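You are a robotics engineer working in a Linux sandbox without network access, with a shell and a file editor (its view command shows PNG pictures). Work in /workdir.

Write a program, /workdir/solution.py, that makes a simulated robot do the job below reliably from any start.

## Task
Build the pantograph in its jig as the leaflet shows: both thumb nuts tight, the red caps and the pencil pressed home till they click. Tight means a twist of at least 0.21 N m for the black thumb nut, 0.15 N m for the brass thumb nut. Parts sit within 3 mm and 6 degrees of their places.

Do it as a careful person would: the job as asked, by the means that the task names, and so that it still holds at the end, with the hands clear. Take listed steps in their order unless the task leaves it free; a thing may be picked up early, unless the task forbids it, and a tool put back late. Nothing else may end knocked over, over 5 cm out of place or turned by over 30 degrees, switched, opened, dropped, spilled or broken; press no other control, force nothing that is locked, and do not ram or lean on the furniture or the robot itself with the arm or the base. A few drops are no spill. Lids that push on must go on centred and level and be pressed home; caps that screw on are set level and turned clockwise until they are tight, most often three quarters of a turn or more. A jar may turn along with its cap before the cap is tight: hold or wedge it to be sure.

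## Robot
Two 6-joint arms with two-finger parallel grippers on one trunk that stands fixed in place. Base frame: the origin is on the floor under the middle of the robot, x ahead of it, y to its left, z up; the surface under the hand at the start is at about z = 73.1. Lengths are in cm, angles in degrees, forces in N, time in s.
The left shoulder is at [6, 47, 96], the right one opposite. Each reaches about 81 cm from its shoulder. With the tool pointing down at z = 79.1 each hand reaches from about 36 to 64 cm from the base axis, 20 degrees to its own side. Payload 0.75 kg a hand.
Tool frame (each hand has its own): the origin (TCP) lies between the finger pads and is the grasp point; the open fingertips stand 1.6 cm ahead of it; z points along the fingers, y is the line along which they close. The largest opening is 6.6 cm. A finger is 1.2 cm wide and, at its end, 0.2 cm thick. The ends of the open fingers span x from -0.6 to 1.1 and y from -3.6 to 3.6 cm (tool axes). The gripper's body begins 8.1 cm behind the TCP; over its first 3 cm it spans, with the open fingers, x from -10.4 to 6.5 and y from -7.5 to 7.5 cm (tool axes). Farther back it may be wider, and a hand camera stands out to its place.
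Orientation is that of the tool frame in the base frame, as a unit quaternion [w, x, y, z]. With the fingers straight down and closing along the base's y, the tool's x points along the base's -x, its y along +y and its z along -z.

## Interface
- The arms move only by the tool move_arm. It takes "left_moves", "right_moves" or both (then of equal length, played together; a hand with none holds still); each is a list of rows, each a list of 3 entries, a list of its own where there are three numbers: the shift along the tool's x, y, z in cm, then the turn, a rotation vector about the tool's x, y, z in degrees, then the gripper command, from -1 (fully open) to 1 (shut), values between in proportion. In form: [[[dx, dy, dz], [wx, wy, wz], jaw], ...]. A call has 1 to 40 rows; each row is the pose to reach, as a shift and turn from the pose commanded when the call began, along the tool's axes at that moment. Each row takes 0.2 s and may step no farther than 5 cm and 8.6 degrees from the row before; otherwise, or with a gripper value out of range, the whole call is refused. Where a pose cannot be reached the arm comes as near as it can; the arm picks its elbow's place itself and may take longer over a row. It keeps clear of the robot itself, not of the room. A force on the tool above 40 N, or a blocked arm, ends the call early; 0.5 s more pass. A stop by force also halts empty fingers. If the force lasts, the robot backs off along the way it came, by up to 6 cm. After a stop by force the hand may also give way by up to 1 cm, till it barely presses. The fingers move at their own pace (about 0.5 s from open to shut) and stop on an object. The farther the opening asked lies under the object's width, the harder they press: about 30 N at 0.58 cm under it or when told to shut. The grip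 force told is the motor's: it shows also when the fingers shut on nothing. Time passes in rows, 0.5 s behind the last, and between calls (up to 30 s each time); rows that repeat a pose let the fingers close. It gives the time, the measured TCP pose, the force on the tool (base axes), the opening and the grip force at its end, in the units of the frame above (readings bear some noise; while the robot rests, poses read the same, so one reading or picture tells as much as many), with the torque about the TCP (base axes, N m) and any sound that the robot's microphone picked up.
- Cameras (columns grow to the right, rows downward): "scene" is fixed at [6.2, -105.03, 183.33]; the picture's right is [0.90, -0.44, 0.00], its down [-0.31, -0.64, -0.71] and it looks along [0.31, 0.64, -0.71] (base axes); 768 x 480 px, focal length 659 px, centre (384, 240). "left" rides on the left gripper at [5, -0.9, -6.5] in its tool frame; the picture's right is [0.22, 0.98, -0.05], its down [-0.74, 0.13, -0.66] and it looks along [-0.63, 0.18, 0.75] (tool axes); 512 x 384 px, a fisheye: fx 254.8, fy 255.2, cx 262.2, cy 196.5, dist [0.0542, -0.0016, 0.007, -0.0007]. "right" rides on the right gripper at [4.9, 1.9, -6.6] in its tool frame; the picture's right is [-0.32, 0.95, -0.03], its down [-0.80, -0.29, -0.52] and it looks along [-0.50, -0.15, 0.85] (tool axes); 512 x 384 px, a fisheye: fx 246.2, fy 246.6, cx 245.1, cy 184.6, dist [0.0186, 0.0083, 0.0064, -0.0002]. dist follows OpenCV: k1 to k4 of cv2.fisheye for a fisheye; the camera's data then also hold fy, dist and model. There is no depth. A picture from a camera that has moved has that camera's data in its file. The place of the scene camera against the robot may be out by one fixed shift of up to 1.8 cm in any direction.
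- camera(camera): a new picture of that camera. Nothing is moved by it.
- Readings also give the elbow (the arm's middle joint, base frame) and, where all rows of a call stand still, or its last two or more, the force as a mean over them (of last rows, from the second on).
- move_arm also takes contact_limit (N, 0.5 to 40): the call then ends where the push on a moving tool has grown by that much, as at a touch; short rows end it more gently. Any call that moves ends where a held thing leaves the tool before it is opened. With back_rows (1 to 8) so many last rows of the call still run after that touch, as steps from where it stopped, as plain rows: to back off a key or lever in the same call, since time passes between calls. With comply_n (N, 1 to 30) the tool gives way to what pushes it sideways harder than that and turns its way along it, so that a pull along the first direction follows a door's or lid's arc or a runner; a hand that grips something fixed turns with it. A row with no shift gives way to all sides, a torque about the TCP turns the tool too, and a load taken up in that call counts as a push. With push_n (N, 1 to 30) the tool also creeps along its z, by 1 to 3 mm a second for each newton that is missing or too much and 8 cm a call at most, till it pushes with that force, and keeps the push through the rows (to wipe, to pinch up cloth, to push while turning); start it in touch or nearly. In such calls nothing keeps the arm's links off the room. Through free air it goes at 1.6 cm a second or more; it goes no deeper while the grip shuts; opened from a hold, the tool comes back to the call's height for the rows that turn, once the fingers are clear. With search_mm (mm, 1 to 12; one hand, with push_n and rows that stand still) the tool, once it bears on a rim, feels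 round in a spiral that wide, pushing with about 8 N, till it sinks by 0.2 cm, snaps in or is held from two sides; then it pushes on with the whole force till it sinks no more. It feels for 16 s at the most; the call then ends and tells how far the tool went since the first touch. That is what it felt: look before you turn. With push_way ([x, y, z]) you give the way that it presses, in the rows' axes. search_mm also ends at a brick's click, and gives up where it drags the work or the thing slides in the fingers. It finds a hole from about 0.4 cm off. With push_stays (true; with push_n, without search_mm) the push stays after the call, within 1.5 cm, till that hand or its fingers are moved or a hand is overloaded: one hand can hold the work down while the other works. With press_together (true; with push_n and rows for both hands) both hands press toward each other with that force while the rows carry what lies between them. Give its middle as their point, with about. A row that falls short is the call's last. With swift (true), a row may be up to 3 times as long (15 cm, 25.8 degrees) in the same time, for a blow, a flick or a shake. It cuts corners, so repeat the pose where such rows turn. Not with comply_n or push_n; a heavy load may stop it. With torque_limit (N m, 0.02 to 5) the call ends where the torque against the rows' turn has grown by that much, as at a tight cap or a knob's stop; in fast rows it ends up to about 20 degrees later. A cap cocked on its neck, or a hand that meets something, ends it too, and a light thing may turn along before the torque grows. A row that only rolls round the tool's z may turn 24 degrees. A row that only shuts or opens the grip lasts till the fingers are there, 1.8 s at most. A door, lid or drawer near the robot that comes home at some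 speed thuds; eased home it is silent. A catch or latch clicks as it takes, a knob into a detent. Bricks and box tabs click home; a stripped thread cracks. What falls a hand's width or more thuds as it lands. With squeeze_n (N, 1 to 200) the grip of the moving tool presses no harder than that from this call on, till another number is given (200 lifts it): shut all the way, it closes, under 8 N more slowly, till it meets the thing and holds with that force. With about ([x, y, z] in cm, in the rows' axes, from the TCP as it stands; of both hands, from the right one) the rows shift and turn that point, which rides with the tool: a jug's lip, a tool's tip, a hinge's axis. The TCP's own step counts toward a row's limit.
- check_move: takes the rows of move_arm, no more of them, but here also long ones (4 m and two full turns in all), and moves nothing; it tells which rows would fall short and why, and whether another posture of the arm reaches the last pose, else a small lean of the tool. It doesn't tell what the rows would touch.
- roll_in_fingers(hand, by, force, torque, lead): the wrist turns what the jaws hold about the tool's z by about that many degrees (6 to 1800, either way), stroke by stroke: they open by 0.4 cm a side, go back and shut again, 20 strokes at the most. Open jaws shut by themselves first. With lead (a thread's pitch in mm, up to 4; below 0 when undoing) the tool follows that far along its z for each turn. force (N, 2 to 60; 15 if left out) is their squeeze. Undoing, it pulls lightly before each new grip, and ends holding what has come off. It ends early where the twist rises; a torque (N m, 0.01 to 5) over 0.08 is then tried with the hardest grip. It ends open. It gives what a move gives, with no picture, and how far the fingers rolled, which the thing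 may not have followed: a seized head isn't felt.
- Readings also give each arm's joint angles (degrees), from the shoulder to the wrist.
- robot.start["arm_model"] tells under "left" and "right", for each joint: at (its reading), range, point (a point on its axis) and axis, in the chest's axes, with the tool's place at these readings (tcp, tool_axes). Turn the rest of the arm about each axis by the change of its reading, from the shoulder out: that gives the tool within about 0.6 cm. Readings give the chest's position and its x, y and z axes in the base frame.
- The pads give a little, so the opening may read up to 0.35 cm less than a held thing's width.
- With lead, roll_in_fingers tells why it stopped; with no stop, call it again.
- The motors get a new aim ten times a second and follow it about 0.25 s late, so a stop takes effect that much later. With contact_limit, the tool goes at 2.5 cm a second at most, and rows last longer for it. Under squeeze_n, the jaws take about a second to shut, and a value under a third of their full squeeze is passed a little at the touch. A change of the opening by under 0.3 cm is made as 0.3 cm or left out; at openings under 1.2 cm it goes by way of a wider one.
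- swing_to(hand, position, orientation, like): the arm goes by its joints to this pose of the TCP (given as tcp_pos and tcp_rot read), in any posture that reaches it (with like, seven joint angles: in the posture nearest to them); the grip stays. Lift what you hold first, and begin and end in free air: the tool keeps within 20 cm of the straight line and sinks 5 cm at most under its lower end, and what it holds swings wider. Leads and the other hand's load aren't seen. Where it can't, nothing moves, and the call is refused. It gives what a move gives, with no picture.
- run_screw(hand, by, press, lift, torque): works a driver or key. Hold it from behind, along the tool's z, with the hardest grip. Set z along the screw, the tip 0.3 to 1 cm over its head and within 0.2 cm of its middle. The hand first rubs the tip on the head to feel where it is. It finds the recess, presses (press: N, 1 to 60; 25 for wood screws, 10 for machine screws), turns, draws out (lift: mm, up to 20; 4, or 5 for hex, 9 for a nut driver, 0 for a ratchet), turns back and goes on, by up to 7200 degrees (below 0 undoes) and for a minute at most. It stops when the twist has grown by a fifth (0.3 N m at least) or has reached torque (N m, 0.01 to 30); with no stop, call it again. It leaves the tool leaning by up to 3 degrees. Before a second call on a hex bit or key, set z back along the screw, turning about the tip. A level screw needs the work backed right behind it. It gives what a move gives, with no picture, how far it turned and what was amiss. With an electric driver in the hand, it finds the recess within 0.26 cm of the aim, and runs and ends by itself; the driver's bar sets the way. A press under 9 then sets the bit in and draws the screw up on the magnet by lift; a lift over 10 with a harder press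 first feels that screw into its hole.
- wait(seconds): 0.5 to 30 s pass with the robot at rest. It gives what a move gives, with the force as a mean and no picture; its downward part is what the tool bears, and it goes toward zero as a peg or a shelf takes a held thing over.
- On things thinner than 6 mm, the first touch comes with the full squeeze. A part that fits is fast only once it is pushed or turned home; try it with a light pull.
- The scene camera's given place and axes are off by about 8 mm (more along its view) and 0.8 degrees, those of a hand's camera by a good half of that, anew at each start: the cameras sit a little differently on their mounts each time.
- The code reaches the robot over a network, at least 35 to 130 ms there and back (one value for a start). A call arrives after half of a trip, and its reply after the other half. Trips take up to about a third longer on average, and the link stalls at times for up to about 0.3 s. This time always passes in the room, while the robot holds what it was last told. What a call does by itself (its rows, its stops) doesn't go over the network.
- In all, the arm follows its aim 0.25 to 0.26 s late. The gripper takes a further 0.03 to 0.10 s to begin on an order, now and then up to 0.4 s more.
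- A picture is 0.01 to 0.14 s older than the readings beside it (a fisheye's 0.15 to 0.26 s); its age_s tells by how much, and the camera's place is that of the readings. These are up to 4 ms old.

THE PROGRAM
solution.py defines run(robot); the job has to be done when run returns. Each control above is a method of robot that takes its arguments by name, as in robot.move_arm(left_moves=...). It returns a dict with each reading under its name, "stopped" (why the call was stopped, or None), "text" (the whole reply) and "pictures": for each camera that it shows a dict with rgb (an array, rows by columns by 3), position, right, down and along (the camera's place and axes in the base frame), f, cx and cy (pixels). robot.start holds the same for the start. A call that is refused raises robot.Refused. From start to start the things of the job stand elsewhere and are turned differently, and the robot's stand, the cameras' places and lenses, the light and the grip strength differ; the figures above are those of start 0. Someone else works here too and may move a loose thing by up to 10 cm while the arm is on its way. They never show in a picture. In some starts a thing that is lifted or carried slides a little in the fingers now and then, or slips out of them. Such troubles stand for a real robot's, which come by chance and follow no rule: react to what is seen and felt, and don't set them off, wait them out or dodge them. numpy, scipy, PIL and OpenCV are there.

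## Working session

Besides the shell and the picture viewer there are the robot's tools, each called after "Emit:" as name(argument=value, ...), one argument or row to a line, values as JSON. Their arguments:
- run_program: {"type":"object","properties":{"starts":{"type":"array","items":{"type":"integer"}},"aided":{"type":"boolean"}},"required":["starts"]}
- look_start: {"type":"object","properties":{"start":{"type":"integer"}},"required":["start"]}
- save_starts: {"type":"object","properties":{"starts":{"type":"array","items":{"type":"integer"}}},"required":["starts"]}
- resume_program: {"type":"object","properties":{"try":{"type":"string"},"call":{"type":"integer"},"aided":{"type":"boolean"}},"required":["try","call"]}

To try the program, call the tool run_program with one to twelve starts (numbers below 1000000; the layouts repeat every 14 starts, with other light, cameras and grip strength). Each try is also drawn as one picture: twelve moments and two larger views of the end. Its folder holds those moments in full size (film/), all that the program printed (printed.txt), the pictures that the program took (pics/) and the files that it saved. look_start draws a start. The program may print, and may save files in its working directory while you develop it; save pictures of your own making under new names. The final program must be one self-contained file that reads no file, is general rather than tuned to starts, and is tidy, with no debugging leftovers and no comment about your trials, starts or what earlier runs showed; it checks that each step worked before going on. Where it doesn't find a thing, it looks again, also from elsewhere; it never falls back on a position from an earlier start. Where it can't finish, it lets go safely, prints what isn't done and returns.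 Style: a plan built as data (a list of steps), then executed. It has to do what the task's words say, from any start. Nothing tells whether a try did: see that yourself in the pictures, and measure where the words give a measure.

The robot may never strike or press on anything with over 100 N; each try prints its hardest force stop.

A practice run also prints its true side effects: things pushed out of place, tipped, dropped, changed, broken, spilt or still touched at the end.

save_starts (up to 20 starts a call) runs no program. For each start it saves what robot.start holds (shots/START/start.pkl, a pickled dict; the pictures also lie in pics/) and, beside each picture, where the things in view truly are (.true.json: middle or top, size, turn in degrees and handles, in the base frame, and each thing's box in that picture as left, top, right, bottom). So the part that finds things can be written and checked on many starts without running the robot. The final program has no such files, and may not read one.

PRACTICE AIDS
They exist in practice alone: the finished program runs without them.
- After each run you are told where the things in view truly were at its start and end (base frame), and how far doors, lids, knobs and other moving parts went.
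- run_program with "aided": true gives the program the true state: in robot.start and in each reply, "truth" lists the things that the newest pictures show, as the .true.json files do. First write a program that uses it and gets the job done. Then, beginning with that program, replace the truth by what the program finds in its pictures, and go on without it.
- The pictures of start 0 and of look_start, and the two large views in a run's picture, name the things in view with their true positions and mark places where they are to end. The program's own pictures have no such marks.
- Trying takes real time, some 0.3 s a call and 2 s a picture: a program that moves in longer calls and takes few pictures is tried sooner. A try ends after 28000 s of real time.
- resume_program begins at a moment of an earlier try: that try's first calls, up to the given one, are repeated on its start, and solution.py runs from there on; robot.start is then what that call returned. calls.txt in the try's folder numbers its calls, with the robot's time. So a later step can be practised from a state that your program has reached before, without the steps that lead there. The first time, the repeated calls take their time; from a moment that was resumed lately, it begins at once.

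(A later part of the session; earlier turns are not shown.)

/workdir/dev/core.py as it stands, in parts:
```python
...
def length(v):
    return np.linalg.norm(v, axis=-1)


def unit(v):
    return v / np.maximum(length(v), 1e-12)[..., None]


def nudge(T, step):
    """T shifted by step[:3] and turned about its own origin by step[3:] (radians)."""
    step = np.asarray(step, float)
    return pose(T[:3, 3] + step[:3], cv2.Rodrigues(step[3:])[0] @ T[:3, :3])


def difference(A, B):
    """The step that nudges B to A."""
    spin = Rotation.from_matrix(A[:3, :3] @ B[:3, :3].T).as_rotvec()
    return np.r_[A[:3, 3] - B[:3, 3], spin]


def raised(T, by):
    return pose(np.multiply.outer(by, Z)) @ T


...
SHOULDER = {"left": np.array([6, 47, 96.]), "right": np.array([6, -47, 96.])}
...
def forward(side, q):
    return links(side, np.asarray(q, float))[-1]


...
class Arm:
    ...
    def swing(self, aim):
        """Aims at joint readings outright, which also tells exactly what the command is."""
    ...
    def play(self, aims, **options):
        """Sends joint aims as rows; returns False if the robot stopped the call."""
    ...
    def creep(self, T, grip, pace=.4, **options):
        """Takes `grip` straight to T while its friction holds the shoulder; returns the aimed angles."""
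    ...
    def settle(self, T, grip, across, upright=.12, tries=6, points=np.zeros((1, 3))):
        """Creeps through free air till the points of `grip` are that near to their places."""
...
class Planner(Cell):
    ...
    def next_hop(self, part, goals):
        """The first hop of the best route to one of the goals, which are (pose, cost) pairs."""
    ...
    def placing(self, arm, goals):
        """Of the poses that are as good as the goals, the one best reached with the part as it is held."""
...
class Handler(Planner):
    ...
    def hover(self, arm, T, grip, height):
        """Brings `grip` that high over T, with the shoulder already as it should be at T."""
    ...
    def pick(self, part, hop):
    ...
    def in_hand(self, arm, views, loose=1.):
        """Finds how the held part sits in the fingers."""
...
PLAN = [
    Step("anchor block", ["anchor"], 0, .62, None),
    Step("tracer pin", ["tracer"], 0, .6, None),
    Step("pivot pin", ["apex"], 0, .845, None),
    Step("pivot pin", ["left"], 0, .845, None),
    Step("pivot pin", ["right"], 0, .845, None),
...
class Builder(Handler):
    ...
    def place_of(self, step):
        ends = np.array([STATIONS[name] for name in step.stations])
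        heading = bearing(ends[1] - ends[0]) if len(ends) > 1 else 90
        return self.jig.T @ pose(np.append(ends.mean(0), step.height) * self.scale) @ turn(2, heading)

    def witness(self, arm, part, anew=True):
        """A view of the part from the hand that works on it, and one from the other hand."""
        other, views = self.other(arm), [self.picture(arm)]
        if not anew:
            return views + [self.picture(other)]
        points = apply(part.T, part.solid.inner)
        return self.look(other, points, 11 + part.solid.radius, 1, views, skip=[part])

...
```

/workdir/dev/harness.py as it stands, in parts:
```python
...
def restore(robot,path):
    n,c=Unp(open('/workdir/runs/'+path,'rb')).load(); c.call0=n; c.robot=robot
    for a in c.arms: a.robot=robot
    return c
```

```bash
cd /workdir && cat src/50_rig.py src/60_cell.py
```

```text
# ------------------------------------------------------------- calibration

TABLE_GUESS = 73.1
SIGHT = unit(np.array([0, -.27, 1]))             # in a hand's picture, clear of the fingers


def leaning(azimuth, lean, roll):
    """Tool axes: pointing down, then leant outwards along the azimuth."""
    return turn(2, azimuth) @ turn(1, 180 - np.asarray(lean)) @ turn(2, roll)


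class Rig:
    """The two arms and their cameras, calibrated against the jig."""

    def __init__(self, robot):
        self.robot = robot
        self.arms = [Arm(robot, side) for side in SHOULDER]
        self.scale, self.table = 1., TABLE_GUESS
        self.jig = Thing("jig", make_jig(1.), None)

    def other(self, arm):
        return self.arms[arm is self.arms[0]]

    def limbs(self, arm):
        return [Thing("limb", *body) for body in arm.bodies(arm.q, arm.width)]

    def picture(self, arm):
        """A view from the arm's camera, with the robot's own parts left out."""
        view = View(self.robot.camera(camera=arm.side)["pictures"][arm.side], arm.tool @ arm.mount)
        eye, far = view.T[:3, 3], apply(view.T, view.rays * 100)
        for limb in self.limbs(arm)[:2] + self.limbs(self.other(arm)):
            view.cover(limb.hides(eye, far, .06))
        if arm.white is None:
            at, shown = view.index(view.grid)
            colours = view.image[at][shown & (view.on_level(self.table)[:, 0] < 68).reshape(shown.shape)]
            arm.white = np.median(colours[colours[:, 1] > .75 * np.percentile(colours[:, 1], 90)], 0)
        view.balance(arm.white)
        return view

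    def facing(self, arm, target, distance, azimuth, lean, roll):
        """Joint angles that show the target from that far; the azimuth counts from the arm's."""
        axes = leaning(bearing(target - SHOULDER[arm.side]) + azimuth, lean, roll)
        eye = arm.mount[:3, 3] + np.multiply.outer(distance, arm.mount[:3, :3] @ SIGHT)
        return arm.joints_for(pose(target) @ axes @ pose(-eye))

    def find_jig(self, arm):
        """Looks for the green plate from high up, and returns its pose as this arm reckons it."""
        middle = self.jig.solid.middle * (.7, 1, 0)
        for y in (0, -18, 18):
            q = self.facing(arm, np.array([50, y, self.table]), 38, 0, 10, 0)
            if not arm.reaches(q):
                continue
            arm.glide(q, rest=1)
            view = self.picture(arm)
            for patch in blobs(view, "plate")[:1]:
                spot = np.median(view.on_level(self.table + PLATE)[patch], 0)
                guesses = pose(spot) @ turn(2, np.arange(-60, 61, 30)) @ pose(-middle)
                T = rough_jig(view, self.jig.solid, guesses, np.array([8, 8, 3, .08, .08, .6]))
                if self.sight_jig(view, T) is not None:
                    return view.reckoned @ inv(view.T) @ T
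        raise Failed("the jig is not to be seen")

    def sight_jig(self, view, T):
        """Fits the camera to the jig, which stands roughly at T; returns the fit's information."""
        self.jig.T, view.slack = T, np.repeat([2, .08], 3)
        H = fit([view], [], [self.jig], spreads=(4, 3, 2.5, 2, 1.5, 1, .8, .8))
        return H if self.jig.match > .7 and self.jig.seen > 120 else None

    def sight_poses(self, arm, jig, count):
        """Postures, as unlike as can be, that show the jig from well above it."""
        random = np.random.default_rng(2)
        targets = apply(jig, random.uniform((1, -7, 0), (11, 7, 0), (600, 3)))
        q = self.facing(arm, targets, *random.uniform((16, -50, -20, -150), (28, 50, 45, 150), (600, 4)).T)
        q = q[arm.reaches(q) & (q[:, 4] > 15) & (q[:, 2] > 35) & (q[:, 1] < 62)]
        tool = inv(jig) @ arm.tool_at(q)
        palm = apply(tool, PALM.corners)
        q = q[(tool[:, 2, 3] > 9) & (palm[..., 2].min(1) > 12) & (palm[..., 0].max(1) < 22)]
        chosen = [q[np.abs(q[:, 5]).argmin()]]
        while len(chosen) < count:
            gaps = length((q[:, None] - chosen) / (8, 15, 25, 25, 25, 70)).min(1)
            chosen.append(q[gaps.argmax()])
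        return sorted(chosen, key=lambda angles: angles[5])

    def calibrate(self):
        """Finds the jig, the kit's scale, and each arm's offsets and camera mount."""
        for arm in self.arms:
            arm.swing(PARKED)
        sightings = {}
        for arm in self.arms:
            jig, sightings[arm] = self.find_jig(arm), []
            level = pose(jig[:3, 3]) @ turn(2, bearing(jig[:3, 0]))
            for q in self.sight_poses(arm, raised(level, self.table + PLATE - jig[2, 3]), 10):
                arm.follow([*between(arm.q, q - (0, 6, 0, 0, 0, 0)), q - (0, 3, 0, 0, 0, 0), q], rest=3)
                view = self.picture(arm)
                T = rough_jig(view, self.jig.solid, [level], np.array([3, 3, 3, .08, .08, .1]))
                H = None if T is None else self.sight_jig(view, T)
                if H is not None:
                    to_jig = np.kron(np.eye(2), T[:3, :3].T)
                    doubt = to_jig @ np.linalg.inv(H) @ to_jig.T + np.diag(WOBBLE / 2)**2
                    sightings[arm].append((arm.reading, inv(T) @ view.T,
                                           np.linalg.cholesky(np.linalg.inv(doubt)).T))
            arm.glide(PARKED)
            if len(sightings[arm]) < 6:
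                raise Failed(f"the {arm.side} hand's camera does not show the jig well enough")
        self.adjust(sightings, level)

    def adjust(self, sightings, level):
        """Solves for all that makes the reckoned camera poses agree with the sighted ones."""
        mounts = [arm.mount for arm in self.arms]
        per_arm = np.r_[1, .6, .6, 2.5, 2.5, 2.5, .5, .5, .7, [.012] * 3, [.1] * 3, .005, .005, 0]

        def misfit(x):
            self.scale = 1 + .1 * x[4]
            self.jig.T = nudge(level, np.r_[5 * x[:3], 0, 0, .2 * x[3]])
            errors = [x]
            for arm, mount, y in zip(self.arms, mounts, x[5:].reshape(2, -1) * per_arm):
                shoulder = pose(SHOULDER[arm.side])
                arm.offsets, arm.mount = y[:6], nudge(mount, y[6:12])
                arm.base = nudge(shoulder, y[12:]) @ inv(shoulder)
                readings, sighted, weights = map(np.array, zip(*sightings[arm]))
                reckoned = inv(self.jig.T) @ arm.tool_at(readings + arm.offsets) @ arm.mount
                spin = Rotation.from_matrix((sighted @ inv(reckoned))[:, :3, :3]).as_rotvec()
                gap = np.c_[sighted[:, :3, 3] * self.scale - reckoned[:, :3, 3], spin]
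                errors.append((weights @ gap[..., None]).ravel())
            return np.concatenate(errors)

        x = least_squares(misfit, np.zeros(5 + 2 * len(per_arm)), max_nfev=15).x
        result = least_squares(misfit, x, loss="cauchy", f_scale=3, max_nfev=25)
        if np.median(np.abs(misfit(result.x))) > 2:
            raise Failed("the pictures of the jig do not agree with each other")
        self.jig.solid = make_jig(self.scale)
        self.table = self.jig.T[2, 3] - PLATE * self.scale


# --------------------------------------------------- moving about, and finding

KIT = {"right": ["red cap"] * 3 + ["pencil stand", "pencil", "brass thumb nut", "tracer stand", "tracer pin",
                                   "black thumb nut", "anchor block"] + ["pivot pin"] * 3,
       "left": ["pencil bar", "anchor bar", "short bar", "short bar"]}
AMPLE = 3.                               # clearances are not told apart beyond this


def resting(across, yaw, height=.04, tip=.01):
    """The slack of a thing that lies on a level top."""
    return np.diag([across, across, height, tip, tip, yaw])


class Cell(Rig):
    """All that is known about the things on the table, and how to get round among them."""

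    def __init__(self, robot):
        super().__init__(robot)
        self.parts, self.stands, self.walls, self.trays = [], [], [], {}
        self.random = np.random.default_rng(0)

    def things(self, *skip):
        """What stands on the table at a known place."""
        every = [self.jig, *self.trays.values(), *self.stands, *self.parts]
        return [thing for thing in every if thing.T is not None and thing not in skip]

    def around(self, thing):
        """What might hide a part of the thing."""
        return [other for other in self.things(thing) if other not in self.trays.values()
                and length(other.middle - thing.middle) < other.solid.radius + thing.solid.radius + 5]

    def ground(self, spots):
        """The points of the table, the trays or the jig's plate at the given x and y."""
        spots = np.c_[spots[:, :2], np.full(len(spots), self.table + .1)]
        level = np.full(len(spots), self.table)
        for slab in [self.jig, *self.trays.values()]:
            planes = slab.solid.planes[0]
            on = (apply(inv(slab.T), spots) @ planes[:, :3].T + planes[:, 3]).max(1) < 0
            level[on] = slab.T[2, 3]
        return np.c_[spots[:, :2], level]

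    # ---- keeping clear

    def gaps(self, bodies, things, floor=0.):
        """For each pose of the (solid, poses) bodies, their distance from the table and the things."""
        gaps = np.full(len(bodies[0][1]), AMPLE)
        clouds = [apply(thing.T, thing.solid.cloud) for thing in things]
        for solid, poses in bodies:
            corners = apply(poses, solid.corners)
            low, high = corners.min(1) - AMPLE, corners.max(1) + AMPLE
            gaps = np.minimum(gaps, corners[..., 2].min(1) - self.table - floor)
            for thing, cloud in zip(things, clouds):
                near = np.flatnonzero((gaps > 0) & ((low < cloud.max(0)) & (high > cloud.min(0))).all(1))
                for i in np.array_split(near, len(near) // 200 + 1) if len(near) else ():
                    first = thing.solid.distance(apply(inv(thing.T), corners[i])).min(1)
                    close = cloud[((cloud > low[i].min(0)) & (cloud < high[i].max(0))).all(1)]
                    second = solid.distance(apply(inv(poses[i]), close)).min(1, initial=AMPLE)
                    gaps[i] = np.minimum(gaps[i], np.minimum(first, second))
        return gaps

    def clearance(self, arm, q, things):
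        """How far the arm and its load keep from the things at each row of joint angles."""
        bodies = arm.bodies(q, max(arm.width, arm.opening))
        if arm.held:
            bodies.append((arm.held.solid, arm.tool_at(q) @ arm.grip))
        return self.gaps(bodies, things)

    def obstacles(self, arm):
        return self.things(arm.held) + self.walls + self.limbs(self.other(arm))

    def way_to(self, arm, q):
        """Joint angles that go up, across at the least height that is clear, and down to q."""
        ends = np.array([arm.q, q])
        heights = arm.tool_at(ends)[:, 2, 3]
        for level in heights.min() + np.array([0, 2.5, 5, 8, 12, 17, 24]):
            up, down = (arm.climb(end, max(level - z, least))
                        for end, z, least in zip(ends, heights, (0, 1.5)))
            across = between(up[-1], down[-1])
            if self.clearance(arm, np.array([up[-1], *across]), self.obstacles(arm)).min() > 2:
                return [*up[1:], *across, *down[-2::-1]]
        return None

    def travel(self, arm, q, rest=1):
        path = self.way_to(arm, q)
        if path is None and not self.parked(self.other(arm)) and q is not PARKED:
            self.park(self.other(arm))
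            path = self.way_to(arm, q)
        if path is None:
            raise Failed(f"the {arm.side} arm finds no clear way")
        arm.trim[:] = 0
        if not arm.follow(path, rest):
            raise Failed(f"the {arm.side} arm was stopped on its way: {arm.reply['stopped']}")

    def parked(self, arm):
        return np.abs(arm.q - PARKED)[:3].max() < 6

    def park(self, arm):
        if not self.parked(arm):
            self.travel(arm, PARKED, rest=0)

    # ---- looking

    def viewpoint(self, arm, points, distance, views=(), floor=0., skip=()):
        """A clear posture that shows the points, from elsewhere than the given views."""
        target = points.mean(0)
        q = self.facing(arm, target, *self.random.uniform(
            (distance, -80, -25, -100), (distance + 12, 80, 70, 100), (1500, 4)).T)
        q = q[arm.reaches(q) & (q[:, 4] > 8) & (q[:, 2] > 28) & (np.abs(q[:, 5]) < 120)]
        tools = arm.tool_at(q)
        eyes = (tools @ arm.mount)[:, :3, 3]
        worth = distance / length(eyes - target) - np.abs(q - arm.q).max(1) / 600
        if views:
            taken = unit(np.array([view.T[:3, 3] for view in views]) - target)
            worth += length(np.cross(unit(eyes - target)[:, None], taken)).min(1)
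        lowest = np.minimum(apply(tools, PALM.corners)[..., 2].min(1), tools[:, 2, 3] - 2)
        order = [i for i in np.argsort(-worth) if lowest[i] > self.table + floor]
        blockers = [thing for thing in self.things(*skip) + self.limbs(self.other(arm))
                    if length(thing.middle - target) < thing.solid.radius + 12]
        best, most = None, -np.inf
        for first in range(0, len(order), 40):
            batch = np.array(order[first:first + 40])
            if worth[batch[0]] < most + .25:
                break
            for i in batch[self.clearance(arm, q[batch], self.obstacles(arm)) > 2.6]:
                hidden = np.any([thing.hides(eyes[i], points) for thing in blockers], 0).mean()
                if worth[i] - 1.5 * hidden > most:
                    best, most = q[i], worth[i] - 1.5 * hidden
        if best is None:
            raise Failed(f"the {arm.side} hand finds no place to look from")
        return best

    def look(self, arm, points, distance, count, views=(), **how):
        """The given views and so many new ones."""
        views = list(views)
        for _ in range(count):
            self.travel(arm, self.viewpoint(arm, points, distance, views, **how), rest=2)
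            views.append(self.picture(arm))
        return views

    def confirm(self, views, thing, least=.55):
        """Fits the thing within its slack; if the views don't bear that out, leaves it as it was."""
        before, others = thing.T, self.around(thing)
        for view in views:
            view.T = view.reckoned
        fit(views, [thing], others, [grope(views, thing, others)])
        if thing.match > least and thing.seen > 12:
            return True
        thing.T = before
        return False

    def find_tray(self, views, side):
        """Outlines the blue tray that the views show, with the rails that run across it."""
        grid = np.stack(np.meshgrid(np.arange(20, 100, .25), np.arange(-80, 80, .25)), -1)
        spots = np.c_[grid.reshape(-1, 2), np.full(grid.size // 2, self.table + BOARD * self.scale)]
        blue, count = 0, 1e-6
        for view in views:
            at, shown = view.index(view.project(spots))
            blue, count = blue + shown * (likeness(view.tint[at], COLOURS["board"]) > .4), count + shown
        blue = (blue / count > .5) & (self.jig.solid.distance(apply(inv(self.jig.T), spots)) > .5)
        blue &= (spots[:, 1] > self.jig.T[1, 3]) == (side == "left")
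        mask = cv2.morphologyEx(np.uint8(blue).reshape(grid.shape[:2]), cv2.MORPH_OPEN, np.ones((4, 4)))
        _, labels = cv2.connectedComponents(cv2.dilate(mask, np.ones((15, 15))))
        sizes = np.bincount(labels[mask > 0], minlength=1)
        if sizes.max() < 500:
            return None
        inside = grid[(labels == sizes.argmax()) & (mask > 0)]
        middle, (long, wide), angle = cv2.minAreaRect(np.float32(inside))
        if long < wide:
            long, wide, angle = wide, long, angle + 90
        T = pose((*middle, spots[0, 2])) @ turn(2, angle)
        pieces = [("board", box(long / 2, wide / 2, (-BOARD * self.scale, 0)))]
        filled, stops = np.histogram((inside - middle) @ T[:2, 0], np.arange(1.5 - long / 2, long / 2 - 1.5, .3))
        if side == "left":
            ends = stops[np.flatnonzero(np.diff(np.r_[0, filled < .3 * np.median(filled), 0]))]
            pieces += [("tube", box(span, wide / 2, (0, (RAIL - BOARD) * self.scale)))
                       for span in ends.reshape(-1, 2)]
        self.trays[side] = Thing("tray", Solid(pieces), T)
        return self.trays[side]

    def candidates(self, views, solid, stances, centre, reach, count):
        """The poses round the centre at which the views show most of the solid's colours and edges."""
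        step = .3 if solid.radius < 6 else .6
        offsets = np.stack(np.meshgrid(*[np.arange(-reach, reach, step)] * 2), -1).reshape(-1, 2)
        spots = self.ground(centre[:2] + offsets[length(offsets) < reach])
        tints, found = np.unique(solid.inner_tints, axis=0)[:, None], []
        for stance in stances:
            cores, shows = spots + apply(stance, solid.balance)[2] * Z, 0
            for view in views:
                at, shown = view.index(view.project(cores))
                shows = shows + likeness(view.tint[at], tints).max(0) * view.odd[at] * shown
            for part in set(self.things()) & set(self.parts):
                shows *= part.solid.distance(apply(inv(part.T), cores)) > .15
            likely = np.argsort(-shows)[:min(2000, 60 + (shows > .3 * shows.max()).sum())]
            for heading in solid.headings(stance, min(20, 45 / solid.radius)):
                poses = pose(spots[likely]) @ heading
                found.append((colour_score(views, solid, poses), poses))
        enough = .6 * max(scores.max() for scores, _ in found)
        for scores, poses in found:
            tiles = np.where(scores > enough, np.floor(poses[:, :2, 3] / 6) @ (1, 100), np.nan)
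            for tile in np.unique(tiles[scores > enough]):
                scores[tiles == tile] += 2.5 * edge_score(views, solid, poses[tiles == tile], 1)
        scores, poses = map(np.concatenate, zip(*found))
        marks, chosen = apply(poses, np.array([solid.middle, solid.middle + Z])), []
        for _ in range(count):
            k = scores.argmax()
            chosen.append(poses[k])
            scores[length(marks - marks[k]).max(1) < max(.8, solid.radius / 6)] = 0
        return chosen

    def search(self, views, thing, centre, reach, upright=False):
        """Seeks a thing round the centre, in any of the ways it can lie; returns whether it is found."""
        solid, thing.T = thing.solid, None
        stances = [pose(POINTED.get(thing.name, 0) * self.scale * Z)] + solid.stances[1:] * (not upright)
        if thing.name.endswith("bar"):
            stances = [raised(T, (RAIL - BOARD) * self.scale) for T in stances] + stances * (not upright)
        best, most = None, .6 if thing in self.stands or thing.name in POINTED else .72
        for T in self.candidates(views, solid, stances, centre, reach, 2 + 2 * len(stances)):
            for spin in (0, 180) if thing.name == "pencil bar" else (0,):
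                trial = Thing(thing.name, solid, T @ turn(2, spin))
                trial.slack = resting(.25, .5 / solid.radius, .08, .04 if thing.name == "pencil" else .01)
                trial.slack[:2, :2] = turn(2, bearing(T[:3, 0]))[:2, :2] * (.25 + solid.high[0] / 20, .25)
                if self.confirm(views, trial, .35):
                    worth = trial.match + .3 * colour_score(views, solid, trial.T)
                    if worth > most:
                        best, most = trial, worth
            if most > .95:
                break
        if best:
            thing.T, thing.match = best.T, best.match
            if thing.name == "anchor bar" and self.bore(views, thing, 1) > self.bore(views, thing, -1):
                thing.T = thing.T @ turn(2, 180)
        return bool(best)

    def bore(self, views, bar, end):
        """The radius that the views show for the hole at one end of a long bar."""
        radii, weights = [.4 * self.scale], [.1]
        for view in views:
            edges = view.edges(bar.solid, bar.T, spacing=1)
            radius = length(edges.points[:, :2] - (end * PITCH * self.scale, 0))
            rim = Edges(*(column[radius < .6] for column in edges))
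            if len(rim.points):
                offset, weight = view.offsets(view.project(rim.points, bar.T), rim, 1.5)
                pixel = length(apply(bar.T, rim.points) - view.T[:3, 3]) / view.focal[0]
                radii.extend(radius[radius < .6] - offset * pixel)
                weights.extend(weight * (.1 / pixel)**2)
        return np.average(radii, weights=weights)

    def fence(self):
        """Walls off the robot's platform, and the leaflet's room behind the jig up to the trays."""
        apex = apply(self.jig.T, np.append(STATIONS["apex"], -PLATE) * self.scale)
        wings = []
        for side, sign in (("left", 1), ("right", -1)):
            width = 22
            if side in self.trays:
                tray = apply(self.trays[side].T, self.trays[side].solid.cloud) - apex
                width = (sign * tray[tray[:, 0] > 6, 1]).min(initial=38) - 1
            wings.append(np.array([(x, y, z) for y in (0, sign * width) for z in (0, 29)
                                   for x in (3.4 - abs(y) / 9 + z / 4, 26)]))
        self.walls = [Thing("platform", PLATFORM, np.eye(4)),
                      Thing("leaflet", Solid([("white", wing) for wing in wings]), pose(apex))]

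    def survey(self):
        """Finds the two trays and everything on them."""
        solids = make_parts(self.scale)
        self.fence()
        for arm in self.arms:
            sought = [Thing(name, solids[name], None) for name in KIT[arm.side]]
            for thing in sought:
                (self.stands if thing.name.endswith("stand") else self.parts).append(thing)
            for k, (x, y) in enumerate(((54, 38), (42, 46), (62, 32))):
                centre = np.array([x, y * np.sign(SHOULDER[arm.side][1]), self.table])
                self.travel(arm, self.facing(arm, centre, 40, 0, 15, 0), rest=2)
                views = [self.picture(arm)]
                for count in (2, 2, 0):
                    if self.find_tray(views, arm.side):
                        self.fence()
                        centre = self.trays[arm.side].T[:3, 3]
                        views = self.look(arm, centre[None] + 2 * Z, 24, count, views, floor=13)
                if arm.side in self.trays and all([self.search(views, thing, centre, 19 + 4 * k, k == 0)
                                                   for thing in sought if thing.T is None]):
                    break
            self.park(arm)
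```

```bash
cd /workdir && cat src/70_planner.py src/80_handling.py src/90_plan.py; cat dev/harness.py dev/ed.py dev/logs.py dev/show.py dev/x9.py dev/mk.sh dev/t4.py
```

```text
# ------------------------------------------------------------ choosing grasps

SLOT = 1.3                               # how much wider than a part the fingers open round it
HOP = 7.                                 # the cost of setting a part down and taking it anew
Hop = namedtuple("Hop", "arm grasp width to")


def strain(arm, q, tools):
    """What speaks against postures: a stretched arm moves jerkily, a straight wrist unsteadily."""
    lean = 180 - tilt(tools)
    terms = [(55 - q[..., 2]) / 16, (q[..., 1] - 64) / 5, (15 - q[..., 4]) / 15, (abs(q[..., 3]) - 45) / 25,
             lean / 45, abs(q[..., 5]) / 120, (abs(q[..., 5]) - 150) / 10, abs(tools[..., 2, 1]) * 5]
    cost = sum(np.maximum(term, 0)**2 for term in terms)
    return np.where(arm.reaches(q) & (lean < 75) & (q[..., 4] > -12), cost, np.inf)


def spun(arm, solid, T):
    """The poses that the solid's symmetry makes the same as T; a round one's start square to the arm."""
    if solid.symmetry == ROUND:
        way = (T[:3, 3] - SHOULDER[arm.side]) * (1, 1, 0) if abs(T[2, 2]) > .85 else Z
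        T = T @ turn(2, bearing(T[:3, :3].T @ way))
    return T @ solid.spins


class Planner(Cell):
    """Finds the grasps, and the halts on the table between them, that take a part to its place."""

    def hindrance(self, arm, q, tools, widths, things):
        """The cost of postures in which the fingers stand open round a part."""
        cost = strain(arm, q, tools)
        for width in np.unique(widths):
            some = (cost < 25) & (widths == width)
            if some.any():
                bodies = arm.bodies(q[some], width + SLOT)
                fingers = self.gaps(bodies[:2] + arm.bodies(q[some], width)[:2], things)
                palm = self.gaps(bodies[2:3], things + self.walls)
                cost[some] += np.where((fingers > .1) & (palm > .3), .25 / np.maximum(fingers, .1)
                                       + 1.2 / np.maximum(palm, .3), np.inf)
        return np.where(cost < 25, cost, np.inf)

    def grasp_costs(self, arm, part, T, things):
        """For each grasp of the part at T, the cost and the tool pose of its best spin."""
        solid = part.solid
        tools = spun(arm, solid, T) @ solid.grasps[:, None]
        cost = self.hindrance(arm, arm.joints_for(tools), tools, solid.widths[:, None], things)
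        return cost.min(1) + solid.costs / 2, tools[np.arange(len(cost)), cost.argmin(1)]

    def halts(self, part):
        """Poses on the free table before the jig, which both arms reach, to set the part down in."""
        solid = part.solid
        spots = self.ground(np.array([(x, y) for y in (0, -5, 5, -10, 10) for x in (33, 30, 36)]))
        stances = solid.stances[part.name in POINTED:1 if tilt(part.T) < 20 else None]
        things, poses = self.things(part) + self.walls, []
        for stance in stances:
            for heading in solid.headings(stance, 30):
                gaps = self.gaps([(solid, pose(spots) @ heading)], things, floor=-np.inf)
                if gaps.max() > 1.5:
                    poses.append(pose(spots[gaps.argmax()]) @ heading)
        return poses

    def next_hop(self, part, goals):
        """The first hop of the best route to one of the goals, which are (pose, cost) pairs."""
        things, halts = self.things(part), self.halts(part)
        here, tools = zip(*(self.grasp_costs(arm, part, part.T, things) for arm in self.arms))
        costs = np.array([[self.grasp_costs(arm, part, T, near)[0] for arm in self.arms] for T, near in
                          [(T, things) for T, _ in goals] + [(T, [self.jig]) for T in halts]])
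        to_go = np.array([cost for _, cost in goals] + [np.inf] * len(halts))
        for _ in range(3):
            onward = (costs + to_go[:, None, None]).min(0)
            to_go[len(goals):] = HOP + (costs[len(goals):] + onward).min((1, 2))
        total = np.array(here) + costs + to_go[:, None, None]
        total += self.random.uniform(0, 1.5 * part.setbacks, total.shape[1:])
        if not np.isfinite(total.min()):
            raise Failed(f"no grasp takes the {part.name} to its place")
        to, side, k = np.unravel_index(total.argmin(), total.shape)
        return Hop(self.arms[side], inv(part.T) @ tools[side][k], part.solid.widths[k],
                   halts[to - len(goals)] if to >= len(goals) else None)

    def placing(self, arm, goals):
        """Of the poses that are as good as the goals, the one best reached with the part as it is held."""
        poses = np.array([spun(arm, arm.held.solid, T) for T, _ in goals])
        if arm.held.solid.symmetry == ROUND:
            poses = poses @ turn(2, 90 - bearing(arm.grip[1, :3]))
        tools = poses @ inv(arm.grip)
        q = arm.joints_for(tools)
        cost = np.minimum(self.hindrance(arm, q, tools, np.array(arm.width), self.things(arm.held)),
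                          strain(arm, q, tools) + 25)
        if not np.isfinite(cost.min()):
            tools = pose((SHOULDER[arm.side] - poses[0, 0, :3, 3]) * .02) @ tools
            cost = strain(arm, arm.joints_for(tools), tools)
        cost += np.array([[extra] for _, extra in goals])
        if not np.isfinite(cost.min()):
            raise Failed(f"the {arm.held.name} cannot reach its place as it is held")
        return poses[np.unravel_index(cost.argmin(), cost.shape)]


# ---------------------------------------------------------------- handling


class Handler(Planner):
    """Takes parts up, carries them and lets them go."""

    def hover(self, arm, T, grip, height):
        """Brings `grip` that high over T, with the shoulder already as it should be at T."""
        tool = T @ inv(grip)
        inward = unit(SHOULDER[arm.side] - tool[:3, 3])
        starts = arm.joints_for(pose(np.outer([0, .5, 1, 2, 4], inward)) @ tool)
        starts = starts[np.isfinite(starts).all(1)]
        if not len(starts):
            raise Failed(f"the {arm.side} arm is too short")
        q = starts[0]
        if abs(q[4]) < 10:
            q = q + q[3] * np.array([0, 0, 0, -1, 0, 1])
        q[1] = min(q[1], HIGHEST[1] + arm.offsets[1])
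        q = arm.near(q, raised(T, height), grip=grip, locked=True)
        self.travel(arm, q, rest=2)

    def refind(self, part):
        """Looks for a part that is not where it was thought to be, ever more widely."""
        last = part.middle
        for reach, distance in ((12, 22), (20, 28), (32, 34)):
            arm = min(self.arms, key=lambda arm: length(last - SHOULDER[arm.side]))
            self.park(self.other(arm))
            views = self.look(arm, self.ground(last[None]), distance, 4, floor=12, skip=[part])
            if self.search(views, part, last, reach):
                return
        raise Failed(f"the {part.name} is nowhere to be seen")

    def pick(self, part, hop):
        arm = hop.arm
        arm.opening = min(hop.width + SLOT, OPEN)
        self.hover(arm, part.T @ hop.grasp, np.eye(4), 2.5)
        part.slack = resting(.1, .12 / part.solid.radius, .03, .004)
        if not self.confirm([self.picture(arm)], part, .45):
            self.refind(part)
            return False
        tip = pose(FINGERTIP)
        target = part.T @ hop.grasp @ tip
        arm.creep(raised(target, .4), tip, pace=.6)
        arm.settle(target, tip, .09, .1, tries=4)
        arm.fingers(0)
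        if not hop.width - .7 < arm.width < hop.width + .25 or arm.width < .1:
            arm.fingers(min(hop.width + SLOT, OPEN))
            self.refind(part)
            return False
        arm.held, arm.grip = part, inv(arm.tool) @ part.T
        arm.grip[1, 3] = 0
        arm.creep(raised(arm.tool @ arm.grip, 4.6 if part.name == "pencil" else 1.5), arm.grip)
        return True

    def in_hand(self, arm, views, loose=1.):
        """Finds how the held part sits in the fingers."""
        part, tool = arm.held, arm.tool
        lever = part.T[:3, 3] - apply(tool, FINGERTIP - .4 * Z)
        shifts = [np.r_[axis * size, 0, 0, 0] for axis, size in zip(tool[:3, :3].T, (.1 * loose, .05, .1 * loose))]
        swing = min(1, 4 / part.solid.radius)
        spins = [axis * size * swing for axis, size in zip(tool[:3, :3].T, (.03, .05 * loose, .03))]
        part.slack = np.array(shifts + [np.r_[np.cross(spin, lever), spin] for spin in spins]).T
        if self.confirm(views, part, .5):
            arm.grip = inv(tool) @ part.T
            return True
        return False

    def let_go(self, arm):
        arm.held = None
        arm.fingers(min(arm.width + SLOT, OPEN))


# -------------------------------------------------------------------- the job

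# The leaflet's steps: the part, the stations under its ends, its height over the plate, how much
# higher it first meets what it goes into or onto, and how it is made fast.
Step = namedtuple("Step", "part stations height entry fasten")
PLAN = [
    Step("anchor block", ["anchor"], 0, .62, None),
    Step("tracer pin", ["tracer"], 0, .6, None),
    Step("pivot pin", ["apex"], 0, .845, None),
    Step("pivot pin", ["left"], 0, .845, None),
    Step("pivot pin", ["right"], 0, .845, None),
    Step("anchor bar", ["anchor", "apex"], DECK, 2.26, None),
    Step("short bar", ["tracer", "right"], DECK, 2.26, None),
    Step("short bar", ["tracer", "left"], DECK + BAR, 1.64, None),
    Step("pencil bar", ["apex", "pencil"], DECK + BAR, 1.64, None),
    Step("red cap", ["apex"], DECK + 2 * BAR, 1.03, "press"),
    Step("red cap", ["left"], DECK + 2 * BAR, 1.03, "press"),
    Step("red cap", ["right"], DECK + 2 * BAR, 1.03, "press"),
    Step("brass thumb nut", ["tracer"], DECK + 2 * BAR, .86, "screw"),
    Step("black thumb nut", ["anchor"], DECK + BAR, 1., "screw"),
    Step("pencil", ["pencil"], 0, 4.1, "press"),
]


class Builder(Handler):
    """Carries out the steps."""

    def place_of(self, step):
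        ends = np.array([STATIONS[name] for name in step.stations])
        heading = bearing(ends[1] - ends[0]) if len(ends) > 1 else 90
        return self.jig.T @ pose(np.append(ends.mean(0), step.height) * self.scale) @ turn(2, heading)

    def witness(self, arm, part, anew=True):
        """A view of the part from the hand that works on it, and one from the other hand."""
        other, views = self.other(arm), [self.picture(arm)]
        if not anew:
            return views + [self.picture(other)]
        points = apply(part.T, part.solid.inner)
        return self.look(other, points, 11 + part.solid.radius, 1, views, skip=[part])

    def insert(self, arm, step, goals):
        """Lowers the held part, peck by peck, till it goes in."""
        part, entry = arm.held, step.entry * self.scale
        lead = .6 * (step.part == "tracer pin")
        play = .1 if len(step.stations) > 1 else .04
        ends = np.outer([-1, 1], X) * max(0, part.solid.high[0] - 1)
        for look in range(5):
            T = self.placing(arm, goals)
            self.hover(arm, raised(T, entry), arm.grip, 1. + lead)
            before = arm.grip
            if not self.in_hand(arm, self.witness(arm, part)):
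                print("   in_hand failed", part.match, part.seen)  #D
            print("   grip", difference(arm.grip, before) * [1, 1, 1, 57, 57, 57], "m %.2f" % part.match, "off", difference(part.T, T) * [1, 1, 1, 57, 57, 57], arm.q)  #D
            if length(difference(arm.grip, before)[3:]) > .05:
                continue
            for peck in range(4):
                aim = pose(np.append(self.random.normal(0, play / 2 * (peck > 1), 2), 0)) @ T
                ok = arm.settle(raised(aim, entry + .3 + lead * (peck == 0)), arm.grip, play, .2, points=ends)
                print("   settled", ok, difference(part.T, raised(T, entry)) * [1, 1, 1, 57, 57, 57], arm.reply[arm.side + "_force"])  #D
                depth = min(entry, .7)
                arm.creep(raised(aim, entry - depth), arm.grip, pace=.2)
                print("   pecked", difference(part.T, raised(T, entry)) * [1, 1, 1, 57, 57, 57], arm.reply[arm.side + "_force"], arm.width)  #D
                if part.T[2, 3] - T[2, 3] < entry - .5 * depth:
                    arm.creep(raised(T, .15 if not step.fasten else .5), arm.grip, pace=.3)
                    print("   down", difference(part.T, T) * [1, 1, 1, 57, 57, 57], arm.reply[arm.side + "_force"])  #D
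                    return T
        raise Failed(f"the {part.name} does not go in")

    def inspect(self, arm, part, T):
        """How far the part that was just let go is from its place, as a step."""
        arm.creep(raised(arm.tool, 2.5), np.eye(4))
        part.T, part.slack = raised(T, .15), resting(.07, .1 / part.solid.radius, .3, .1 / part.solid.radius)
        ok = self.confirm(self.witness(arm, part, anew=False), part, .45)
        print("   seated", ok, "%.2f" % part.match, part.seen, difference(part.T, T) * [1, 1, 1, 57, 57, 57])  #D
        return difference(part.T, T)

    def carry_out(self, step):
        goal = self.place_of(step)
        goals = [(goal, 0)]
        part = min((part for part in self.parts if part.name == step.part and not part.built),
                   key=lambda part: length(part.middle - goal[:3, 3]))
        for _ in range(6):
            hop = self.next_hop(part, goals)
            arm = hop.arm
            if not self.pick(part, hop):
                continue
            print("   picked", arm.side, "w %.2f/%.2f" % (arm.width, hop.width), "m %.2f" % part.match, "lean %d" % (180 - tilt(hop.grasp)), apply(inv(arm.grip), FINGERTIP), apply(hop.grasp, FINGERTIP))  #D
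            if hop.to is not None:
                T = self.placing(arm, [(hop.to, 0)])
                self.hover(arm, T, arm.grip, 1.2)
                self.in_hand(arm, [self.picture(arm)])
                arm.settle(raised(T, .1), arm.grip, .3, .1, tries=3)
                self.let_go(arm)
                part.T = pose(np.append(part.T[:2, 3], T[2, 3]), T[:3, :3])
                arm.creep(raised(arm.tool, 2), np.eye(4))
                self.park(arm)
                continue
            T = self.insert(arm, step, goals)
            self.let_go(arm)
            self.inspect(arm, part, T)
            part.built = True
            return part, arm


# ---- development harness (not part of the final program)
import pickle, time, sys, traceback, os
np.set_printoptions(precision=2,suppress=True,linewidth=200)
class Tap:
    """Logs every call and reply."""
    def __init__(s,robot): s._r=robot; s.Refused=robot.Refused; s.start=robot.start; s.log=[('start',{},dict(robot.start))]; s.truth={}
    def __getstate__(s): return {}
    def __setstate__(s,d): pass
    def __getattr__(s,name):
        if name.startswith('_'): raise AttributeError(name)
        def call(**k):
            try: r=getattr(s._r,name)(**k)
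            except s.Refused as e: s.log.append((name,k,str(e))); print('   REFUSED',name,e); raise
            s.log.append((name,k,dict(r)))
            if r.get('truth') is not None: s.truth=r['truth']
            if name!='camera':
                extra=[l for l in r['text'].split('\n') if not l.startswith(('left_','right_','clock','chest')) and 'joints allow' not in l]
                if extra or r['stopped']: print('   [%d] %s:'%(len(s.log)-1,name),r['stopped'],extra)
            return r
        return call
def run(robot):
    import types; sys.modules.setdefault(__name__,types.ModuleType(__name__)).__dict__.update(globals())
    tap=Tap(robot); t=time.process_time()
    try: main(tap)
    except Exception: traceback.print_exc(file=sys.stdout)
    finally:
        print('cpu',round(time.process_time()-t),'calls',len(tap.log)-1)
        if getattr(robot,'replay',False) is not True: pickle.dump(tap.log,open('log.pkl','wb'))
def checkpoint(c,name=None):
    n=len(c.robot.log)-1+getattr(c,'call0',0)
    pickle.dump((n,c),open(name or 'cell_%04d.pkl'%n,'wb')); return n
class Unp(pickle.Unpickler):
    def find_class(s,m,n): return globals()[n] if n in globals() and not m.startswith(('numpy','scipy','builtins')) else super().find_class(m,n)
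def restore(robot,path):
    n,c=Unp(open('/workdir/runs/'+path,'rb')).load(); c.call0=n; c.robot=robot
    for a in c.arms: a.robot=robot
    return c
"""Tiny editing helpers."""
import re
def sub(f,a,b,n=1):
    p='/workdir/'+f; s=open(p).read(); assert a in s,(f,a[:60]); assert n!=1 or s.count(a)==1,('many',f,a[:60]); open(p,'w').write(s.replace(a,b))
def put(f,text):
    """Replace the def/class of the same name and indentation."""
    text=text.strip('\n'); m=re.match(r'( *)(def|class) (\w+)',text); p='/workdir/'+f; s=open(p).read()
    a=re.search(r'^%s%s %s\b'%m.groups(),s,re.M); assert a,(f,m.group(3))
    b=re.search(r'\n+(?= {0,%d}[^ \n])|\n*\Z'%len(m.group(1)),s[a.start():])
    open(p,'w').write(s[:a.start()]+text+s[a.start()+b.start():])
from show import *
import glob,json,time,sys
class Tap:
    def __setstate__(s,d): pass
class Unp(pickle.Unpickler):
    def find_class(s,m,n): return globals()[n] if n in globals() and not m.startswith(('numpy','scipy','builtins')) else super().find_class(m,n)
class Stub:
    def camera(s,**k): return s.r
def load(run,name='cell.pkl'):
    d=glob.glob('/workdir/runs/'+run)[-1]
    n,c=Unp(open(d+'/'+name,'rb')).load(); return n,c,pickle.load(open(d+'/log.pkl','rb'))
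def view_at(c,L,i):
    j=max(j for j in range(i) if L[j][0]!='camera' and isinstance(L[j][2],dict) and 'left_tcp_pos' in L[j][2])
    for a in c.arms: a.note(L[j][2])
    c.robot=Stub(); c.robot.r=L[i][2]
    return c.picture(c.arms[L[i][1]['camera']=='right'])
def views(c,L,n,side): return [view_at(c,L,i) for i in range(n+1,len(L)) if L[i][0]=='camera' and L[i][1]['camera']==side]
def ortho(v,T,xs,ys,res=20):
    g=np.stack(np.meshgrid(np.arange(*xs,1/res),np.arange(*ys,1/res)[::-1],[0.]),-1)[:,:,0]
    return np.uint8(np.clip(cv2.remap(v.image,np.float32(v.project(g.reshape(-1,3),T)).reshape(*g.shape[:2],2),None,cv2.INTER_CUBIC),0,255))[...,::-1].copy()
from core import *
from util import montage
import pickle
np.set_printoptions(precision=2,suppress=True,linewidth=200)
def canvas(v,gamma=1.,k=2):
    im=np.uint8(255*np.clip(v.image/255,0,1)**gamma)[...,::-1]
    return cv2.resize(im,None,fx=k,fy=k,interpolation=cv2.INTER_CUBIC)
def draw(im,v,solid,T,col=(0,255,255),k=2,others=(),free=False):
    f=v.free
    if free: v.free=np.ones_like(f)
    e=v.edges(solid,T,others,spacing=1.5 if k>2 else 2.5); v.free=f
    for p in v.project(e.points,T): cv2.circle(im,tuple(np.int32(np.rint(((p+.5)*k-.5)*16))),10,col,-1,cv2.LINE_AA,4)
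def crop(im,c,w,h=None):
    h=h or w; return cv2.getRectSubPix(im,(w,h),(float(np.clip(c[0],0,im.shape[1]-1)),float(np.clip(c[1],0,im.shape[0]-1))))
def main(robot):
    c=Builder(robot)
    c.calibrate(); c.survey()
    for st in PLAN[:9]:
        print(checkpoint(c),st.part,st.stations)
        c.carry_out(st)
    print(checkpoint(c))
#!/bin/bash
cd /workdir; cat src/*.py > dev/core.py; cat dev/core.py dev/harness.py "$@" > solution.py; python3 -m py_compile solution.py; date
from t2 import *
import os
def world(run):
    f='../tmp/world%s.pkl'%run
    n0,_,_=load('018_start'+run,'cal.pkl'); n,c,L=load('018_start'+run); c.__class__=Builder; c.parts=[]; c.stands=[]; S=make_parts(c.scale); c.fence()
    known=pickle.load(open(f,'rb')) if os.path.exists(f) else None; out=[]
    for a in c.arms:
        V=known or views(c,L[:n+1],n0,a.side)
        for name in KIT[a.side]:
            p=Thing(name,S[name],None); (c.stands if 'stand' in name else c.parts).append(p)
            if known: p.T=known[len(out)]
            else: c.search(V,p,c.trays[a.side].T[:3,3],19,True)
            out.append(p.T)
    pickle.dump(out,open(f,'wb'))
    for a in c.arms: a.reading=PARKED.copy()
    return c
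if __name__=='__main__':
  for run in sys.argv[1:]:
    c=world(run); print('==',run)
    for st in PLAN:
        G=c.place_of(st); p=min([p for p in c.parts if p.name==st.part and not p.built],key=lambda p:length(p.middle-G[:3,3])); t=time.time(); s=''
        try:
            for _ in range(3):
                h=c.next_hop(p,[(G,0)]); a=h.arm; T0=p.T@h.grasp; a.held=p; a.grip=inv(h.grasp)
                try: p.T=c.placing(a,[(G if h.to is None else h.to,0)])
                finally: a.held=None
                s+=' %s lean %d tip %s q %s ->%s'%(a.side[0],180-tilt(T0)+.5,apply(h.grasp,FINGERTIP)[::2].round(1),a.joints_for(T0)[[2,5]].round(),a.joints_for(p.T@h.grasp)[1:].round())
                if h.to is None: break
        except Failed as e: s+=str(e)
        p.T=G; p.built=True; print(st.part[:10],st.stations[-1],' '.join(s.split()),'t%.1f'%(time.time()-t))
```

View /workdir/start0/pics/000_scene.png

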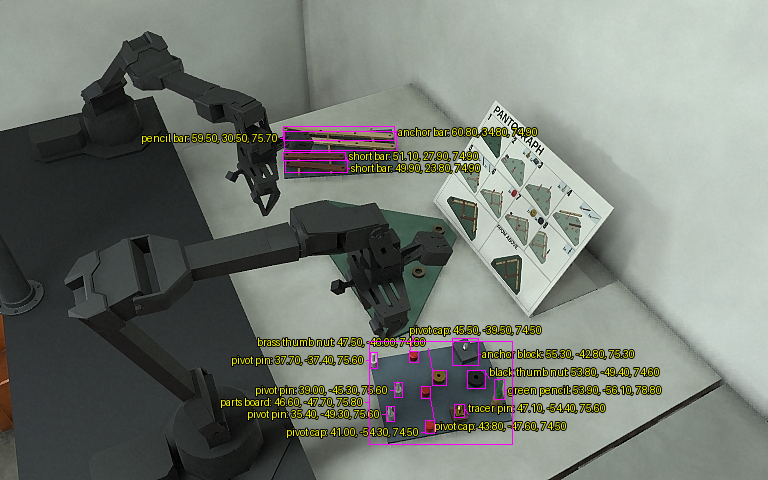

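```bash
cd /workdir && ls runs | tail -20; ls runs/019_start7; cat runs/019_start7/printed.txt | head -80; df -h /workdir | tail -1; du -sh runs
```

```text
009_start25
009_start6
010_start25
011_start25
012_start25
013_start25
014_start25
015_start25
016_start25
017_start0
017_start1
018_start10
018_start12
018_start2
018_start3
018_start4
018_start5
018_start7
018_start8
019_start7
calls.txt
cell_0073.pkl
cell_0099.pkl
cell_0118.pkl
film
film.png
log.pkl
pics
printed.txt
solution.py
73 anchor block ['anchor']
   picked right w 0.71/0.71 m 0.73 lean 40 [-0.35  0.02  1.88] [-0.42  0.    1.99]
   grip [ 0.01 -0.   -0.03 -0.62  1.32  0.97] m 0.74 off [-0.17 -0.37  0.86 -3.17  1.95  0.01] [ 48.58  67.49  39.02  36.89  51.12 -63.06]
   settled False [ 0.07 -0.02  0.35 -1.77  1.18  0.03] [4.4, 4.4, -1.5]
   pecked [-0.02  0.05 -0.4  -0.59  0.67  0.08] [6.4, 6.9, -2.2] 0.71
   down [-0.07 -0.01  0.09 -0.6   0.93 -0.09] [9.5, 8.5, -2.7]
   seated True 0.70 201 [-0.02  0.    0.03  0.55 -0.27 -0.25]
99 tracer pin ['tracer']
   picked right w 0.46/0.53 m 0.69 lean 4 [ 0.08 -0.02  1.78] [ 0.08 -0.02  1.79]
   grip [-0.11  0.02  0.1  -0.67 -2.04  0.74] m 0.59 off [-0.02  0.06  1.96  0.52  1.42 -0.67] [ 44.59  49.75  63.17   3.19  64.04 -35.49]
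   settled True [-0.   -0.01  0.9  -0.23  0.11 -0.13] [-3.4, -4.1, -2.2]
   pecked [ 0.05  0.05 -0.36  1.09 -1.18 -0.28] [5.1, 6.1, 0.7] 0.46
   down [ 0.05  0.05  0.23  1.09 -1.17 -0.28] [4.1, 3.6, -0.5]
   seated True 0.64 120 [ 0.07 -0.01  0.04 -0.4  -1.57  0.16]
118 pivot pin ['apex']
   picked right w 0.48/0.60 m 0.80 lean 50 [-0.27  0.59  1.93] [-0.24  0.64  2.01]
   grip [-0.03  0.05  0.02  0.89 -0.02 -0.61] m 0.74 off [-0.34 -0.13  1.22 -2.64  1.95 -0.37] [34.71 65.34 45.95 -3.74 22.87  2.71]
   settled True [ 0.01 -0.03  0.3  -0.73  0.76  0.  ] [-8.5, -5.6, -1.6]
   pecked [ 0.26  0.22  0.07  1.45 -1.9   0.1 ] [6.9, 3.9, 2.2] 0.48
   settled True [ 0.03 -0.02  0.37 -0.58  0.85  0.05] [-2.8, -1.4, -0.9]
   pecked [ 0.18  0.13 -0.15  1.42 -1.81  0.01] [7.4, 5.9, 0.1] 0.48
   settled True [ 0.   -0.04  0.21 -0.58  0.65 -0.08] [-5.4, -4.0, -0.7]
   pecked [ 0.02  0.07 -0.31  1.09 -1.31  0.03] [9.6, 7.5, -2.2] 0.48
   settled False [-0.02 -0.04  0.3  -0.73  0.83  0.08] [8.6, 6.3, -2.6]
   pecked [ 0.21  0.14  0.04  1.35 -1.81 -0.03] [7.4, 5.5, 1.5] 0.48
   grip [ 0.07 -0.01 -0.15  0.19  2.84 -0.33] m 0.67 off [-0.19 -0.38  1.42 -3.55  4.31  0.1 ] [34.12 65.33 45.87 -0.72 22.55  0.12]
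   grip [-0.02 -0.01  0.01 -0.12 -0.2  -0.15] m 0.62 off [-0.22 -0.17  1.17 -2.1   2.76  0.16] [34.23 64.82 48.47 -0.51 18.54  0.34]
   settled True [ 0.   -0.03  0.23 -0.78  0.96  0.05] [5.4, 4.2, -2.7]
   pecked [ 0.25  0.12  0.04  1.87 -2.46 -0.27] [7.4, 4.9, 2.7] 0.48
   settled False [ 0.01 -0.09  0.27 -0.74  0.82  0.01] [0.1, -1.1, -1.6]
   pecked [ 0.29  0.16  0.06  2.14 -3.15  0.03] [9.2, 4.5, 3.1] 0.48
   settled True [-0.01 -0.04  0.16 -0.05  0.55 -0.18] [-6.6, -4.1, -1.9]
   pecked [ 0.31  0.15  0.07  2.43 -3.43 -0.04] [9.3, 6.3, 0.7] 0.48
   settled False [-0.07 -0.06  0.21 -0.47  0.96 -0.31] [-6.6, -5.5, 0.9]
   pecked [ 0.2   0.1  -0.01  1.93 -3.03 -0.02] [6.0, 4.4, 2.2] 0.48
   grip [ 0.11 -0.   -0.15  0.05  3.57 -0.15] m 0.69 off [-0.38 -0.21  1.38 -3.99  5.75  0.25] [34.15 64.63 48.49  0.78 18.68 -0.87]
   grip [ 0.    0.01  0.01  0.36 -0.08 -0.03] m 0.67 off [-0.18 -0.18  1.33 -2.9   3.68 -0.4 ] [34.15 64.15 50.84 -0.09 14.54  0.15]
   settled False [-0.    0.06  0.27 -0.99  1.14  0.04] [-7.7, -4.5, -0.5]
   pecked [ 0.13  0.18  0.03  2.66 -4.52 -0.6 ] [8.0, 2.3, 2.1] 0.48
   settled False [-0.02 -0.07  0.19 -0.82  1.35  0.01] [-1.1, -1.9, -2.3]
   pecked [ 0.09  0.19  0.03  2.55 -4.32 -0.59] [7.7, 2.2, 1.5] 0.48
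   settled True [-0.03 -0.01  0.23 -0.8   1.24  0.3 ] [-7.1, -5.1, -1.4]
   pecked [ 0.04  0.12 -0.08  2.6  -4.39 -0.56] [7.5, 3.0, 0.9] 0.48
   settled False [-0.07  0.06  0.29 -0.84  1.2   0.05] [-5.0, -4.3, -0.5]
   pecked [ 0.05  0.08 -0.04  2.64 -4.7  -0.52] [5.2, 1.5, 0.1] 0.48
Traceback (most recent call last):
  File "solution.py", line 1565, in run
    try: main(tap)
         ~~~~^^^^^
  File "solution.py", line 1584, in main
    c.carry_out(st)
    ~~~~~~~~~~~^^^^
  File "solution.py", line 1535, in carry_out
    T = self.insert(arm, step, goals)
  File "solution.py", line 1504, in insert
    raise Failed(f"the {part.name} does not go in")
<run_path>.Failed: the pivot pin does not go in
cpu 17 calls 211
/dev/vda        252G  2.5G   79G   3% /
934M	runs
```

```bash
cd /workdir && cat > dev/x10.py <<'EOF'
def main(robot):
    c=restore(robot,'019_start7/cell_0118.pkl')
    step=PLAN[2]; goal=c.place_of(step); goals=[(goal,0)]
    part=min((p for p in c.parts if p.name==step.part),key=lambda p:length(p.middle-goal[:3,3]))
    hop=c.next_hop(part,goals); arm=hop.arm; c.pick(part,hop); entry=step.entry*c.scale
    rng=np.random.default_rng(5); f=open('trace.txt','w')
    for trial in range(12):
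        T=c.placing(arm,goals); mouth=raised(T,entry)
        out=unit((T[:3,3]-SHOULDER[arm.side])*(1,1,0)); hinge=np.cross(Z,out); B=np.array([out,hinge,Z])
        def at(r,l,z,t): return nudge(mouth,np.r_[np.array([r,l,z])@B,hinge*np.radians(t)])
        def st():
            d=difference(part.T,mouth); return '%s t%.1f F%s'%(B@d[:3],np.degrees(d[3:]@hinge),(B@arm.reply[arm.side+'_force']).round())
        mode=trial%3==2; tl=0 if mode else 6
        c.hover(arm,at(0,0,0,tl),arm.grip,.8)
        before=arm.grip
        c.in_hand(arm,c.witness(arm,part,anew=trial==0))
        print('pivot %.1f'%np.degrees(difference(arm.grip,before)[4]),end=' ')
        e=rng.normal(0,.06,2)
        if mode:
            arm.settle(at(e[0],e[1],.25,0),arm.grip,.05,.15); print(trial,'settled',st(),file=f)
            way=(forward(arm.side,arm.aim)[:3,:3].T@-Z).tolist()
            arm.play([arm.aim]*3,push_n=4,search_mm=4,push_way=way)
            print('search',e,st())
            arm.aim=arm.reading-(0,1.5,.3,0,0,0)
            arm.creep(raised(part.T,1.8),arm.grip); arm.swing(arm.reading-(0,3,0,0,0,0))
        else:
            arm.settle(at(e[0]-.1,e[1],.35,tl),arm.grip,.07,.15); print(trial,'settled',st(),file=f)
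            arm.creep(at(e[0]-.35,e[1],-.25,tl),arm.grip,pace=.2); print('  landed',st(),file=f)
            for r,z in ((-.25,-.35),(-.12,-.45),(0,-.6)):
                arm.creep(at(e[0]+r,e[1],z,tl),arm.grip,pace=.2); print('  swept',st(),file=f)
            print('sweep',e,st())
            arm.creep(raised(part.T,1.3),arm.grip)
EOF
dev/mk.sh dev/x10.py
```

```text
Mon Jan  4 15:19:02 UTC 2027
```

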